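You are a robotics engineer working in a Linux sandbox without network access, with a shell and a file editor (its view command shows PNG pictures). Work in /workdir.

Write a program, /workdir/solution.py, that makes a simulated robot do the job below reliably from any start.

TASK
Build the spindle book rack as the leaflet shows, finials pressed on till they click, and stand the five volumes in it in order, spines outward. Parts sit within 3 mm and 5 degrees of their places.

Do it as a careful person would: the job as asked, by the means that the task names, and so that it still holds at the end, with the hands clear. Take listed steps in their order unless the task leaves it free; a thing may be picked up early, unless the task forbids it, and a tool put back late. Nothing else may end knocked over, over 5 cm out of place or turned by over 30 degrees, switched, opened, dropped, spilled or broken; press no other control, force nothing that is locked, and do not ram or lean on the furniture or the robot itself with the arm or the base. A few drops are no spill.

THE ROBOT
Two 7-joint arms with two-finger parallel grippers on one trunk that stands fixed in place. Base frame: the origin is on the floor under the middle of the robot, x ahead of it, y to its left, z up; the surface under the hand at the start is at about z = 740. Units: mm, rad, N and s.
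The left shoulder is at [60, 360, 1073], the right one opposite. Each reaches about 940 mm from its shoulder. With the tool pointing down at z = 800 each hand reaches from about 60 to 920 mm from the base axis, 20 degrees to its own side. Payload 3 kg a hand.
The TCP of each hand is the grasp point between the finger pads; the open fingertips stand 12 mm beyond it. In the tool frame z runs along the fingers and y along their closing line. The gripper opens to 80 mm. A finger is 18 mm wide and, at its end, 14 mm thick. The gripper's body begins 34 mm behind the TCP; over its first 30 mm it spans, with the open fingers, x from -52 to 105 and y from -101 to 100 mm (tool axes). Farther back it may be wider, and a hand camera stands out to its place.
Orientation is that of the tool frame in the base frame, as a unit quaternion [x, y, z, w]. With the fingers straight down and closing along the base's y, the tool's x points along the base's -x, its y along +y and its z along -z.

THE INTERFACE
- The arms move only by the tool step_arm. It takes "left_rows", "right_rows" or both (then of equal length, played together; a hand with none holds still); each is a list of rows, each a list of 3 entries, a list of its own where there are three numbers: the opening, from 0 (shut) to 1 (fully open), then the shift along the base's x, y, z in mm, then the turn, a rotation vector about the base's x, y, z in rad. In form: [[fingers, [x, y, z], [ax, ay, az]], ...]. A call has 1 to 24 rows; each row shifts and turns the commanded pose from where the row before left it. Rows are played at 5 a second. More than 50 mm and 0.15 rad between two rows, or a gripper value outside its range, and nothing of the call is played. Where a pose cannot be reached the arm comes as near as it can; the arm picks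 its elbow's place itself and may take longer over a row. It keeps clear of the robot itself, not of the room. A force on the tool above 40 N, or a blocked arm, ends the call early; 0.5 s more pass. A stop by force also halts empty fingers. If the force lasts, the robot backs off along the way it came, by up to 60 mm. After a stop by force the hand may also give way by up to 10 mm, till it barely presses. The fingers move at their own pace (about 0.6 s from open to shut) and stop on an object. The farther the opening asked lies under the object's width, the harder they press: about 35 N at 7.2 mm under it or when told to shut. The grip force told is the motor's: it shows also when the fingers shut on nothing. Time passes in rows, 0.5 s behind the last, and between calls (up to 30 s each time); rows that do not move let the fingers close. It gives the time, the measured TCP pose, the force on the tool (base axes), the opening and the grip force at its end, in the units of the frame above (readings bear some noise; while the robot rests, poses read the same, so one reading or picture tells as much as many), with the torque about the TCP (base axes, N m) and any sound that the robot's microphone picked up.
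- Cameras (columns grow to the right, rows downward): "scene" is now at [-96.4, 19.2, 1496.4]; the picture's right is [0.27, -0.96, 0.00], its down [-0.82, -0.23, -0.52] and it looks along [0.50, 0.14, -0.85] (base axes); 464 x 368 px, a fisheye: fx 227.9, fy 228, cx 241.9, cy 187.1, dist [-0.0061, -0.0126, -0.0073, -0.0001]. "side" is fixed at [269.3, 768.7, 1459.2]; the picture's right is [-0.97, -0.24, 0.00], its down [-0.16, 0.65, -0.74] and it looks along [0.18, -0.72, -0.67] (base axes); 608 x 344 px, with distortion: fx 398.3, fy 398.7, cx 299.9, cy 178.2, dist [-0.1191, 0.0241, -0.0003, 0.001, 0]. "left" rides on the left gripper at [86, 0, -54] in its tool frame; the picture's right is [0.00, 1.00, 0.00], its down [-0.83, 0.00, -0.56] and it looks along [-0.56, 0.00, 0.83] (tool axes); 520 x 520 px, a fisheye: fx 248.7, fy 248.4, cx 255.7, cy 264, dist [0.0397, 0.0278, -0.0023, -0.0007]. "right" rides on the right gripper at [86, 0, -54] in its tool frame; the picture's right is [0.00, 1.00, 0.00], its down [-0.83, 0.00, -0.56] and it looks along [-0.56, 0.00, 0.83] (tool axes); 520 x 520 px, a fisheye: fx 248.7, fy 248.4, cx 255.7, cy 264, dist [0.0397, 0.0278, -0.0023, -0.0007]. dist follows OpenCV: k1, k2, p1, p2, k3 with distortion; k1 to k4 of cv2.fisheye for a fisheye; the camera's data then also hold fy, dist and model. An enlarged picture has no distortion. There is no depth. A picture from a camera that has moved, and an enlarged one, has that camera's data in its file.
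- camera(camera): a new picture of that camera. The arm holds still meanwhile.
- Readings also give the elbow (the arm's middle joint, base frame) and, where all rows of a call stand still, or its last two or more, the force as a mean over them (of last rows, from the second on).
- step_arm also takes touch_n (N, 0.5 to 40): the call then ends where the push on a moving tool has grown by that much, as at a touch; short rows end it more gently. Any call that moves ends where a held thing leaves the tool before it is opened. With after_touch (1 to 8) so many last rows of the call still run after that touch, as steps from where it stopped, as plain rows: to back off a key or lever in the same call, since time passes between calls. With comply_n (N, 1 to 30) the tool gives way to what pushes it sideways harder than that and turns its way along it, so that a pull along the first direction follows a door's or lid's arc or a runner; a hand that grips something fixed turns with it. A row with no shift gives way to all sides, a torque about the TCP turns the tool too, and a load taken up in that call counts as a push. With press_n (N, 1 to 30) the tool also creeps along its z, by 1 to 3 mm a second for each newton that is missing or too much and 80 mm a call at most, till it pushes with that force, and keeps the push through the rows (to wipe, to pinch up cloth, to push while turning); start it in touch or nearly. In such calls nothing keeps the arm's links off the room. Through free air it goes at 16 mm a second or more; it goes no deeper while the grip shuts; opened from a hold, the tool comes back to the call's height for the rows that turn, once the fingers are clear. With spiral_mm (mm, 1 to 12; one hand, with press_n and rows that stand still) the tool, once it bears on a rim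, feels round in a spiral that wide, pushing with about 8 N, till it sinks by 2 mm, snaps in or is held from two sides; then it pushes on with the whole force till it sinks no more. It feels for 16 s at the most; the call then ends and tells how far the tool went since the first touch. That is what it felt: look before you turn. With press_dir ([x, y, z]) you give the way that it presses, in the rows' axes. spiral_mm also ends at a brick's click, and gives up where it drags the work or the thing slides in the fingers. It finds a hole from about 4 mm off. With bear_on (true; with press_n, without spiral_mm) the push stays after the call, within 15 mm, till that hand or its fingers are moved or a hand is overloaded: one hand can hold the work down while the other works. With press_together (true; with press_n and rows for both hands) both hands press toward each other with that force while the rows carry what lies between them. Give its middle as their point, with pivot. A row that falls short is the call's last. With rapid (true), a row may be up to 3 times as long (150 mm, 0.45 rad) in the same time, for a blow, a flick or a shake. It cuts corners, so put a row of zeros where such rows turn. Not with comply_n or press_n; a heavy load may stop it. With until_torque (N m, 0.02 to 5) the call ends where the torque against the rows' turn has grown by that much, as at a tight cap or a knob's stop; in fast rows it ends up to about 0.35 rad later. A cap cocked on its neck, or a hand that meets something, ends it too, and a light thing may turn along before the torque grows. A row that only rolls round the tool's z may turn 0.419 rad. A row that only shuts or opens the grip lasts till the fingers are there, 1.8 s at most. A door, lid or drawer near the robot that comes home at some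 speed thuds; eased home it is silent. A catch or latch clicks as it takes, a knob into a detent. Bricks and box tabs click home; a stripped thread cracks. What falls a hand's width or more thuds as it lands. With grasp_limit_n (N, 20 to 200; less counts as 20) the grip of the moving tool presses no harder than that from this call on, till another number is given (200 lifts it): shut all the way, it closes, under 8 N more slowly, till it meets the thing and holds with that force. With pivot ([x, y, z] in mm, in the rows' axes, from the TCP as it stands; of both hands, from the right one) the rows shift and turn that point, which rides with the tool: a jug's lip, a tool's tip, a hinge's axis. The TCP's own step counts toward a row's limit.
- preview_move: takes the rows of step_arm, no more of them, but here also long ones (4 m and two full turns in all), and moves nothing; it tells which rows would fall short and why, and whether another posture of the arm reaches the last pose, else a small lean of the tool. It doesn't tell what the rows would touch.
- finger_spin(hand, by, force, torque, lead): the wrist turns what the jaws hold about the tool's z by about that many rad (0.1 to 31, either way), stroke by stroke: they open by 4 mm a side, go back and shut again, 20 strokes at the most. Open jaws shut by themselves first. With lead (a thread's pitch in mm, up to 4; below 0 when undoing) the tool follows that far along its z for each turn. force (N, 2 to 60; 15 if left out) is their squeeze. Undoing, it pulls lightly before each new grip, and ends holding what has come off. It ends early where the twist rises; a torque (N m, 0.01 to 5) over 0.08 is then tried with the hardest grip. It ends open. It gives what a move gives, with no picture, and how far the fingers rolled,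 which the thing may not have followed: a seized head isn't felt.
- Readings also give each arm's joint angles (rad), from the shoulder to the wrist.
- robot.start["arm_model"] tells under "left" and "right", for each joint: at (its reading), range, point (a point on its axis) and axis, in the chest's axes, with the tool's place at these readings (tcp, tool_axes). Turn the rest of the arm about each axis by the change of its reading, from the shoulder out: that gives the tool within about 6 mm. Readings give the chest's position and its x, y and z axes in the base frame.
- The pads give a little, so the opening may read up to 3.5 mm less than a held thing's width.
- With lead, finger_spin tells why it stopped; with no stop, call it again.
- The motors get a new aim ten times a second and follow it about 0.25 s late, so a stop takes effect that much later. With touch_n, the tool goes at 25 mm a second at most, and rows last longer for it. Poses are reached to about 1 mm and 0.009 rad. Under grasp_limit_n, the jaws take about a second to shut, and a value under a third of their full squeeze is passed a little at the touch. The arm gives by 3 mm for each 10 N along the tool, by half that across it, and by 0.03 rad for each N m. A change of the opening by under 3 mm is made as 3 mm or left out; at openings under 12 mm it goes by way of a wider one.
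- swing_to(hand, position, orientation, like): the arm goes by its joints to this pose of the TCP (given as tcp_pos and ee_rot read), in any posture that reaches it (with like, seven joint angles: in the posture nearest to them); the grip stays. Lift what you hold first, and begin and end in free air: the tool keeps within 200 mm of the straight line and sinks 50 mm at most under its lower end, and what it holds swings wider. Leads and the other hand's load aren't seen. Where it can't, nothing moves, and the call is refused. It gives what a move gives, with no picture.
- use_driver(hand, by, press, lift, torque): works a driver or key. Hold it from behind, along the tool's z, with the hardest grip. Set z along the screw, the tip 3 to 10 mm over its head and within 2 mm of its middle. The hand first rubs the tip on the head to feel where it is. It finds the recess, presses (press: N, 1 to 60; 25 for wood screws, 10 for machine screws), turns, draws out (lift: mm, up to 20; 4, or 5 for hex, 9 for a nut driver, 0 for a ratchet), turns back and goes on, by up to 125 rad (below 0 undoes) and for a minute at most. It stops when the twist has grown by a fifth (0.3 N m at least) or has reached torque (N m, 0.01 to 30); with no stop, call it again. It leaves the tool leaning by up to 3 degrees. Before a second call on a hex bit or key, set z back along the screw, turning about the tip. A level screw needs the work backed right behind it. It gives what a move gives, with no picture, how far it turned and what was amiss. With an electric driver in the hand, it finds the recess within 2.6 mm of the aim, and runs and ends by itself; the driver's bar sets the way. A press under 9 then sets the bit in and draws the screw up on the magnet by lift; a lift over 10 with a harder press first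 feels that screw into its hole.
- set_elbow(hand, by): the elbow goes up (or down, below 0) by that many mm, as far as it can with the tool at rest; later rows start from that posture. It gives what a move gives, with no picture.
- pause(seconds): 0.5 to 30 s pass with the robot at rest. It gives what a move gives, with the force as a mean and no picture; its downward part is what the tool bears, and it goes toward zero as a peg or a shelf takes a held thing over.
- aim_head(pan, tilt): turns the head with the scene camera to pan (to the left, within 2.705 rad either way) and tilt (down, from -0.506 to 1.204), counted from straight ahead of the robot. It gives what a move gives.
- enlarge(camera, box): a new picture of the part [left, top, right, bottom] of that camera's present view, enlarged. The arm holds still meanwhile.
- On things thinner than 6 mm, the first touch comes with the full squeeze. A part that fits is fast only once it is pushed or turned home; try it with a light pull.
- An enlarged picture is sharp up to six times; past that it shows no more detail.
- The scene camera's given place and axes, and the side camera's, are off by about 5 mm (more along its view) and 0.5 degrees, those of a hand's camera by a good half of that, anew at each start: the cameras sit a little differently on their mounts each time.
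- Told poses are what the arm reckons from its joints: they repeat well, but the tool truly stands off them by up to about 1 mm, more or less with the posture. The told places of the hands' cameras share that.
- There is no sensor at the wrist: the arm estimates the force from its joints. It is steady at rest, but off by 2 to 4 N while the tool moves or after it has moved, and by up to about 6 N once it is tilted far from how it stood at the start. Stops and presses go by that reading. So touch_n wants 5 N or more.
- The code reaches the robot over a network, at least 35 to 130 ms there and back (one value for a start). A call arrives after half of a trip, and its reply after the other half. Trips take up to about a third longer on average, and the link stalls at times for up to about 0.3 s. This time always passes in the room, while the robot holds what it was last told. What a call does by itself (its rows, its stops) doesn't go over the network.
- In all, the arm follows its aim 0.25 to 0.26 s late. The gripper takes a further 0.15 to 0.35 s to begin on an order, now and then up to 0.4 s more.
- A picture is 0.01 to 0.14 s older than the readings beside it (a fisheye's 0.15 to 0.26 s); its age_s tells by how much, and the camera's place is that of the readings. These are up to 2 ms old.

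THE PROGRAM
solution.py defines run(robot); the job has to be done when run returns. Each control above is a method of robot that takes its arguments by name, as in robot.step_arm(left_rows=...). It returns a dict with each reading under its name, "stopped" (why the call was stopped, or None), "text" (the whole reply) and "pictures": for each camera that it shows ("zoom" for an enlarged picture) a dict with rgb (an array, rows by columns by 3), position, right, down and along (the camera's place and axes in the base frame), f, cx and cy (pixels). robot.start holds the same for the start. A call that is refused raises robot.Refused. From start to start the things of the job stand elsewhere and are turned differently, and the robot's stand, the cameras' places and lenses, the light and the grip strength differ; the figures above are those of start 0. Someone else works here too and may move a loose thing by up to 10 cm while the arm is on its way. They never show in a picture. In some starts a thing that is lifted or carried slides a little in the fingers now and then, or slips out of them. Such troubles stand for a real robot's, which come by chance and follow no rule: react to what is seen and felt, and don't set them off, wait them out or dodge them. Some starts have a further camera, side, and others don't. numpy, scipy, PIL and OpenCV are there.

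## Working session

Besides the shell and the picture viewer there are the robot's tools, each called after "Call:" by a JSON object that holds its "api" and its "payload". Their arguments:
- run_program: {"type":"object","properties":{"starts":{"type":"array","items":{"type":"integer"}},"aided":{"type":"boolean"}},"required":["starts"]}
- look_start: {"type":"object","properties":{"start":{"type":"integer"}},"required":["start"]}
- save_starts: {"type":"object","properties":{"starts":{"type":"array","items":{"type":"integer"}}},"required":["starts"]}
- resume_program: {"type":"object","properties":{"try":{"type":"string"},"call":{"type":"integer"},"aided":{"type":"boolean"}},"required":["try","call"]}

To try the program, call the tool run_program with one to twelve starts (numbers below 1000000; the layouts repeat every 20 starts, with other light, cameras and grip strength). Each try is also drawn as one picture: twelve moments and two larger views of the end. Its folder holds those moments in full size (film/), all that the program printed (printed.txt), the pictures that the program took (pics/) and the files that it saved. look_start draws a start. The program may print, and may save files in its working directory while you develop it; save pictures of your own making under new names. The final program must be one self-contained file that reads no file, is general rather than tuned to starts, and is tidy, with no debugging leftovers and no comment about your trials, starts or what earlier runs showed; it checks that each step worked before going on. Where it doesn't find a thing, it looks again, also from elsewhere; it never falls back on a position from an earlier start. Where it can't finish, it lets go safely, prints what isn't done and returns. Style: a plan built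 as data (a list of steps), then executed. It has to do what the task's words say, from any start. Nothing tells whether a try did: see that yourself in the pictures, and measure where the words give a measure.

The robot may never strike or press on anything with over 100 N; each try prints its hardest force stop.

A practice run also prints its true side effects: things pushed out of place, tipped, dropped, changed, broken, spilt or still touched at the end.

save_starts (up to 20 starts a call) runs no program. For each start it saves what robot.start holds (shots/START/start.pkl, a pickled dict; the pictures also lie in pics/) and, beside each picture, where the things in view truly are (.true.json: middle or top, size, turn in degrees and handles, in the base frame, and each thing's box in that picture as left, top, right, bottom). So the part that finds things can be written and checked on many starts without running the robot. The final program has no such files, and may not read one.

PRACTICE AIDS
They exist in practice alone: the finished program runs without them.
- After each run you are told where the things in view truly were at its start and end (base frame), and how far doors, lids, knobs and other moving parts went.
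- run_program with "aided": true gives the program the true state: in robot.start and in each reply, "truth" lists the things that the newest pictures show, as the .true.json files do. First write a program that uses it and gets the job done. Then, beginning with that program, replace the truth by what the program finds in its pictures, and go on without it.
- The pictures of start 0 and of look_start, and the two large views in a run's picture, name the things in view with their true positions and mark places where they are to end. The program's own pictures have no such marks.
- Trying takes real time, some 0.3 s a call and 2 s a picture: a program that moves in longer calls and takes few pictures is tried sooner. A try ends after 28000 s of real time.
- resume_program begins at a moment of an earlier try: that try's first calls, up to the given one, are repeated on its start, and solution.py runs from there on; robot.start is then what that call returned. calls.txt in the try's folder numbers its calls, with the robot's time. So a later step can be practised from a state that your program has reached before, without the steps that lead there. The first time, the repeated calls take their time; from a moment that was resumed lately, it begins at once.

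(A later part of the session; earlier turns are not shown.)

```bash
cd /workdir && cat dev/src/60_job.py | head -260
```

```text
# ---------------------------------------------------------------- doing the job

TRIES = 10


class Job:
    def __init__(self, robot):
        self.robot = robot
        self.hands = [Hand(robot, "right"), Hand(robot, "left")]
        self.world = World()

    # ------------------------------------------------------------ moving

    def straighten(self, hand):
        """Brings an arm whose elbow has strayed back into its usual posture, as far as there is room for that."""
        if hand.strays():
            hand.lift_elbow()
        if hand.strays():
            body, obstacles = hand.body(), self.world.obstacles(hand.load)
            up = shift(z=max(0.0, CLEAR_HEIGHTS[1] - body.lowest(hand.pose)))
            swing = up @ hand.kinematics.forward(np.linspace(hand.angles, hand.posture(), 12))[0]
            if body.gaps(swing, obstacles).min() > 30 and hand.reaches([up @ hand.pose]):
                hand.line(up @ hand.pose)
                hand.swing_back()

    def move(self, hand, goal):
        """Brings the hand to goal by a free way."""
        front = self.world.leaflet[0, 3] if self.world.leaflet is not None else np.inf
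        for legs in routes(hand, goal, self.world.obstacles(hand.load) + hand.other_arm, front):
            if len(legs) == 1 or hand.reaches(sum(legs, [])):
                break
        else:
            hand.give_up(goal, f"the {hand.name} hand finds no free way")
        stopped = (hand.play([pose for leg in legs[:-1] for pose in leg + leg[-1:]])
                   or distance(hand.pose, goal) + angle(hand.pose, goal) > 3 and hand.line(goal, 20, touch_n=12))
        if stopped:
            hand.give_up(goal, f"the {hand.name} hand was stopped on its way", 5)

    def park(self, hand):
        if distance(hand.pose, hand.home) > 20:
            self.straighten(hand)
            self.move(hand, hand.home)
            self.straighten(hand)

    def travel(self, hand, goal):
        """Brings the hand to goal, with the other one out of its way."""
        self.park(self.hands[hand is self.hands[0]])
        self.straighten(hand)
        self.move(hand, goal)

    def look_from(self, hand, x, y, z):
        self.travel(hand, hand.upright_at((x, y, z)))
        return hand.look()

    # ------------------------------------------------------------ looking round

    def find_base(self):
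        hand = self.hands[0]
        for x, y in ((400, -40), (520, 60), (400, 200), (520, -200)):
            found = find_rack(self.world, [self.look_from(hand, x, y, 1080)], WHOLE_TABLE, 2.5)
            if found.support > SEEN:
                self.world.rack = found.pose
                return
        raise Trouble("the base is not to be seen")

    def calibrate(self, hand):
        x, y, _ = where(self.world.rack)
        base_views, finger_views = [], []
        for dx, dy, z, opening in ((-130, 90, 1000, 80), (-30, 10, 970, 24)):
            hand.set_fingers(opening)
            self.travel(hand, hand.upright_at((x + dx, y + dy * hand.side, z)))
            base_views.append(hand.look(BASE.boxes.grown(15).at(self.world.rack).corners()))
            finger_views.append((hand.look(fingers(hand.gap)[::3].grown(8).at(hand.pose).corners()), hand.gap))
        found = calibrate_camera(hand, self.world.rack, base_views, finger_views)
        if found.support < 0.65:
            raise Trouble(f"the {hand.name} camera could not be calibrated")
        self.world.rack = found.pose

    def tour(self, hand):
        """Views of the hand's side of the table."""
        x, y, _ = where(self.world.rack)
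        hand.set_fingers(80)
        stations = ([(-20, 20), (-130, 90), (-10, 260), (-240, 150)] if hand.side > 0 else
                    [(-20, -20), (-130, -90), (-10, -250), (-20, -440), (-200, -420), (-240, -150)])
        return [self.look_from(hand, x + dx, y + dy, 1000) for dx, dy in stations]

    def survey(self):
        world = self.world = World()
        self.find_base()
        tours = []
        for hand in self.hands:
            self.calibrate(hand)
            tours.append(self.tour(hand))
        right, left = tours
        for part in ("divider", "spindle"):
            world.things += [Thing(part, pose) for pose in find_holder(world, right, part)]
        world.things += name_volumes(world, left, find_holder(world, left, "volume"), table_tint(world, left))
        find_backdrop(world, right[:3] + left[:2])
        find_missing(world, right + left)
        find_spots(world, right + left, table_tint(world, right + left))

    def look_round(self):
        """Checks all that is known of the loose parts, and looks for those that are missing."""
        world = self.world
        views = [view for hand in self.hands for view in self.tour(hand)]
        for thing in world.loose():
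            if fit(thing.kind.shape, thing.pose, views, (1.5, 1.5, 1.5, 1, 1, 1), world.screens(thing)).support < GLIMPSED:
                world.things.remove(thing)
        find_missing(world, views)

    def recover(self):
        """Gets the hands clear after a trouble, and finds out how things stand."""
        world = self.world
        for hand in self.hands:
            if hand.load and not hand.grips(hand.load.kind.width):
                world.things.remove(hand.load)
                hand.load = None
            if not hand.load and hand.opening == 0:
                hand.set_fingers(hand.gap + TAKE_PLAY)
            if hand.body().gaps(hand.pose, world.obstacles(hand.load))[0] < 10:
                hand.rise(LOOK_RISE)
        if len(world.spots) and any(map(world.missing, KINDS)) and not any(hand.load for hand in self.hands):
            self.look_round()

    def attempt(self, step, *arguments):
        """Does a step of the plan; after a trouble it takes stock and tries again."""
        for hand in self.hands:
            hand.setbacks.clear()
        for count in range(1, TRIES + 1):
            try:
                if count > 1:
                    self.recover()
                return step(self, *arguments)
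            except (Trouble, self.robot.Refused):
                if count == TRIES:
                    raise

    # ------------------------------------------------------------ taking and leaving

    def sight(self, hand, thing):
        """Measures a thing from close by."""
        shape = thing.kind.shape
        view = hand.look(shape.boxes.grown(12).at(thing.pose).corners())
        found = match_resting(shape, thing.pose, [view], self.world.screens(thing))
        if found.support < SEEN:
            if not thing.seat:
                self.world.things.remove(thing)
            raise Trouble(f"the {thing.part} is not where it was")
        thing.pose = found.pose

    def grasp(self, thing, way):
        """Shuts the jaws on a thing where it stands."""
        hand, kind, planned = way.hand, thing.kind, thing.pose
        hand.set_fingers(kind.width + TAKE_PLAY)
        self.travel(hand, shift(z=LOOK_RISE) @ way.tool)
        self.sight(hand, thing)
        tool = thing.pose @ inverse(planned) @ way.tool
        if distance(tool, way.tool) > 5 or angle(tool, way.tool) > 12:
            raise Trouble(f"the {thing.part} lies otherwise than it did")
        hand.line(shift(z=25) @ tool)
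        if hand.line(tool, 8, touch_n=8):
            hand.give_up(tool, f"the fingers met something on their way to the {thing.part}", 3)
        hand.set_fingers(0)
        if not hand.grips(kind.width):
            hand.give_up(tool, f"the jaws missed the {thing.part}", 3)

    def take(self, thing, way):
        hand = way.hand
        self.grasp(thing, way)
        held = inverse(hand.pose) @ thing.pose
        centre = (inverse(hand.pose) @ thing.pose @ way.grip.pose)[1, 3]
        hand.load, hand.held = thing, shift(y=-centre) @ held
        hand.source = Way(0.0, hand, tool=hand.pose, target=thing.pose)
        if hand.rise(25, 8) or not hand.grips(thing.kind.width):
            raise Trouble(f"the {thing.part} did not come along")

    def let_go(self, hand):
        thing = hand.load
        thing.pose, hand.load = hand.load_pose(), None
        hand.set_fingers(thing.kind.width + LEAVE_PLAY)
        hand.rise(LOOK_RISE)
        return thing

    def set_down(self, way):
        hand = way.hand
        self.travel(hand, shift(z=25) @ way.tool)
        hand.line(shift(z=-1) @ way.tool, 4, touch_n=6)
        thing = self.let_go(hand)
        thing.pose = way.target
        self.sight(hand, thing)

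    def relocate(self, thing, take, leave):
        self.take(thing, take)
        self.set_down(leave)

    def empty_hands(self):
        for hand in self.hands:
            if hand.load:
                self.set_down(hand.source)

    # ------------------------------------------------------------ the rack

    def measure_rack(self, views, about=np.eye(4), enough=GLIMPSED):
        """Fits the rack to the views, most closely at the pose about in its own frame; gives whether it is there."""
        world = self.world
        found = fit(world.rack_shape().at(inverse(about)), world.rack @ about, views, (2, 2, 0.6, 0, 0, 0.8),
                    world.screens(rack=False))
        if found.support > enough:
            world.move_rack(found.pose @ inverse(about))
        return found.support > enough

    def watch_rack(self, hand):
        """Looks whether the rack stands where it stood, and else for where it has gone."""
        world, before = self.world, self.world.rack
        views = [hand.look()]
        if not self.measure_rack(views, enough=SEEN):
            found = find_rack(world, views, around(before, 130))
            for dx, dy in ((-130, 0), (-40, 100), (-40, -100)):
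                if found.support < (GLIMPSED if distance(found.pose, before) < 5 else SEEN):
                    views.append(self.look_from(hand, *where(before)[:2] + (dx, dy), 1080))
                    found = find_rack(world, views, around(before, 130))
            if found.support < GLIMPSED:
                raise Trouble("the rack is not to be seen")
            world.move_rack(found.pose)
        return len(views) == 1 and distance(before, world.rack) < 5 and angle(before, world.rack) < 2

    def draw_rack(self, goal):
        world = self.world
        way = way_to_hook(world, self.hands, goal)
        if way.cost == np.inf:
            raise Trouble("there is no room for the fingers behind the base")
        hand, hook = way.hand, inverse(world.rack) @ way.tool
        hand.set_fingers(80)
        self.travel(hand, shift(z=100) @ way.tool)
        if not self.watch_rack(hand):
            raise Trouble("the rack is not where it was")
        self.move(hand, shift(z=25) @ world.rack @ hook)
        if hand.line(world.rack @ hook, 5, touch_n=8):
            raise Trouble("the fingers met something behind the base")
        tools = rack_path(world.rack, shift(-HOOK_PLAY - 6) @ goal) @ hook
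        hand.play(list(tools), touch_n=35)
        world.move_rack(shift(HOOK_PLAY + 5) @ flat(*where(hand.pose @ inverse(hook))[:2], TABLE, heading(goal)))
        hand.line(shift(HOOK_PLAY + 2) @ hand.pose)
        hand.rise(100)
        self.watch_rack(hand)

    def slide(self, thing, way):
        """Draws a thing over the table under the fingertips."""
        hand, planned = way.hand, thing.pose
        hand.set_fingers(0)
        self.travel(hand, shift(z=LOOK_RISE) @ way.tool)
        self.sight(hand, thing)
        tool = shift(*where(thing.pose) - where(planned)) @ way.tool
        hand.line(shift(z=8) @ tool)
        hand.line(shift(z=-10) @ tool, 3, touch_n=6)
        motion = shift(*where(way.target) - where(planned))
        hand.line(motion @ hand.pose, 8, press_n=8, press_dir=[0, 0, -1])
        thing.pose = motion @ thing.pose
        hand.rise(LOOK_RISE)
        self.sight(hand, thing)
```

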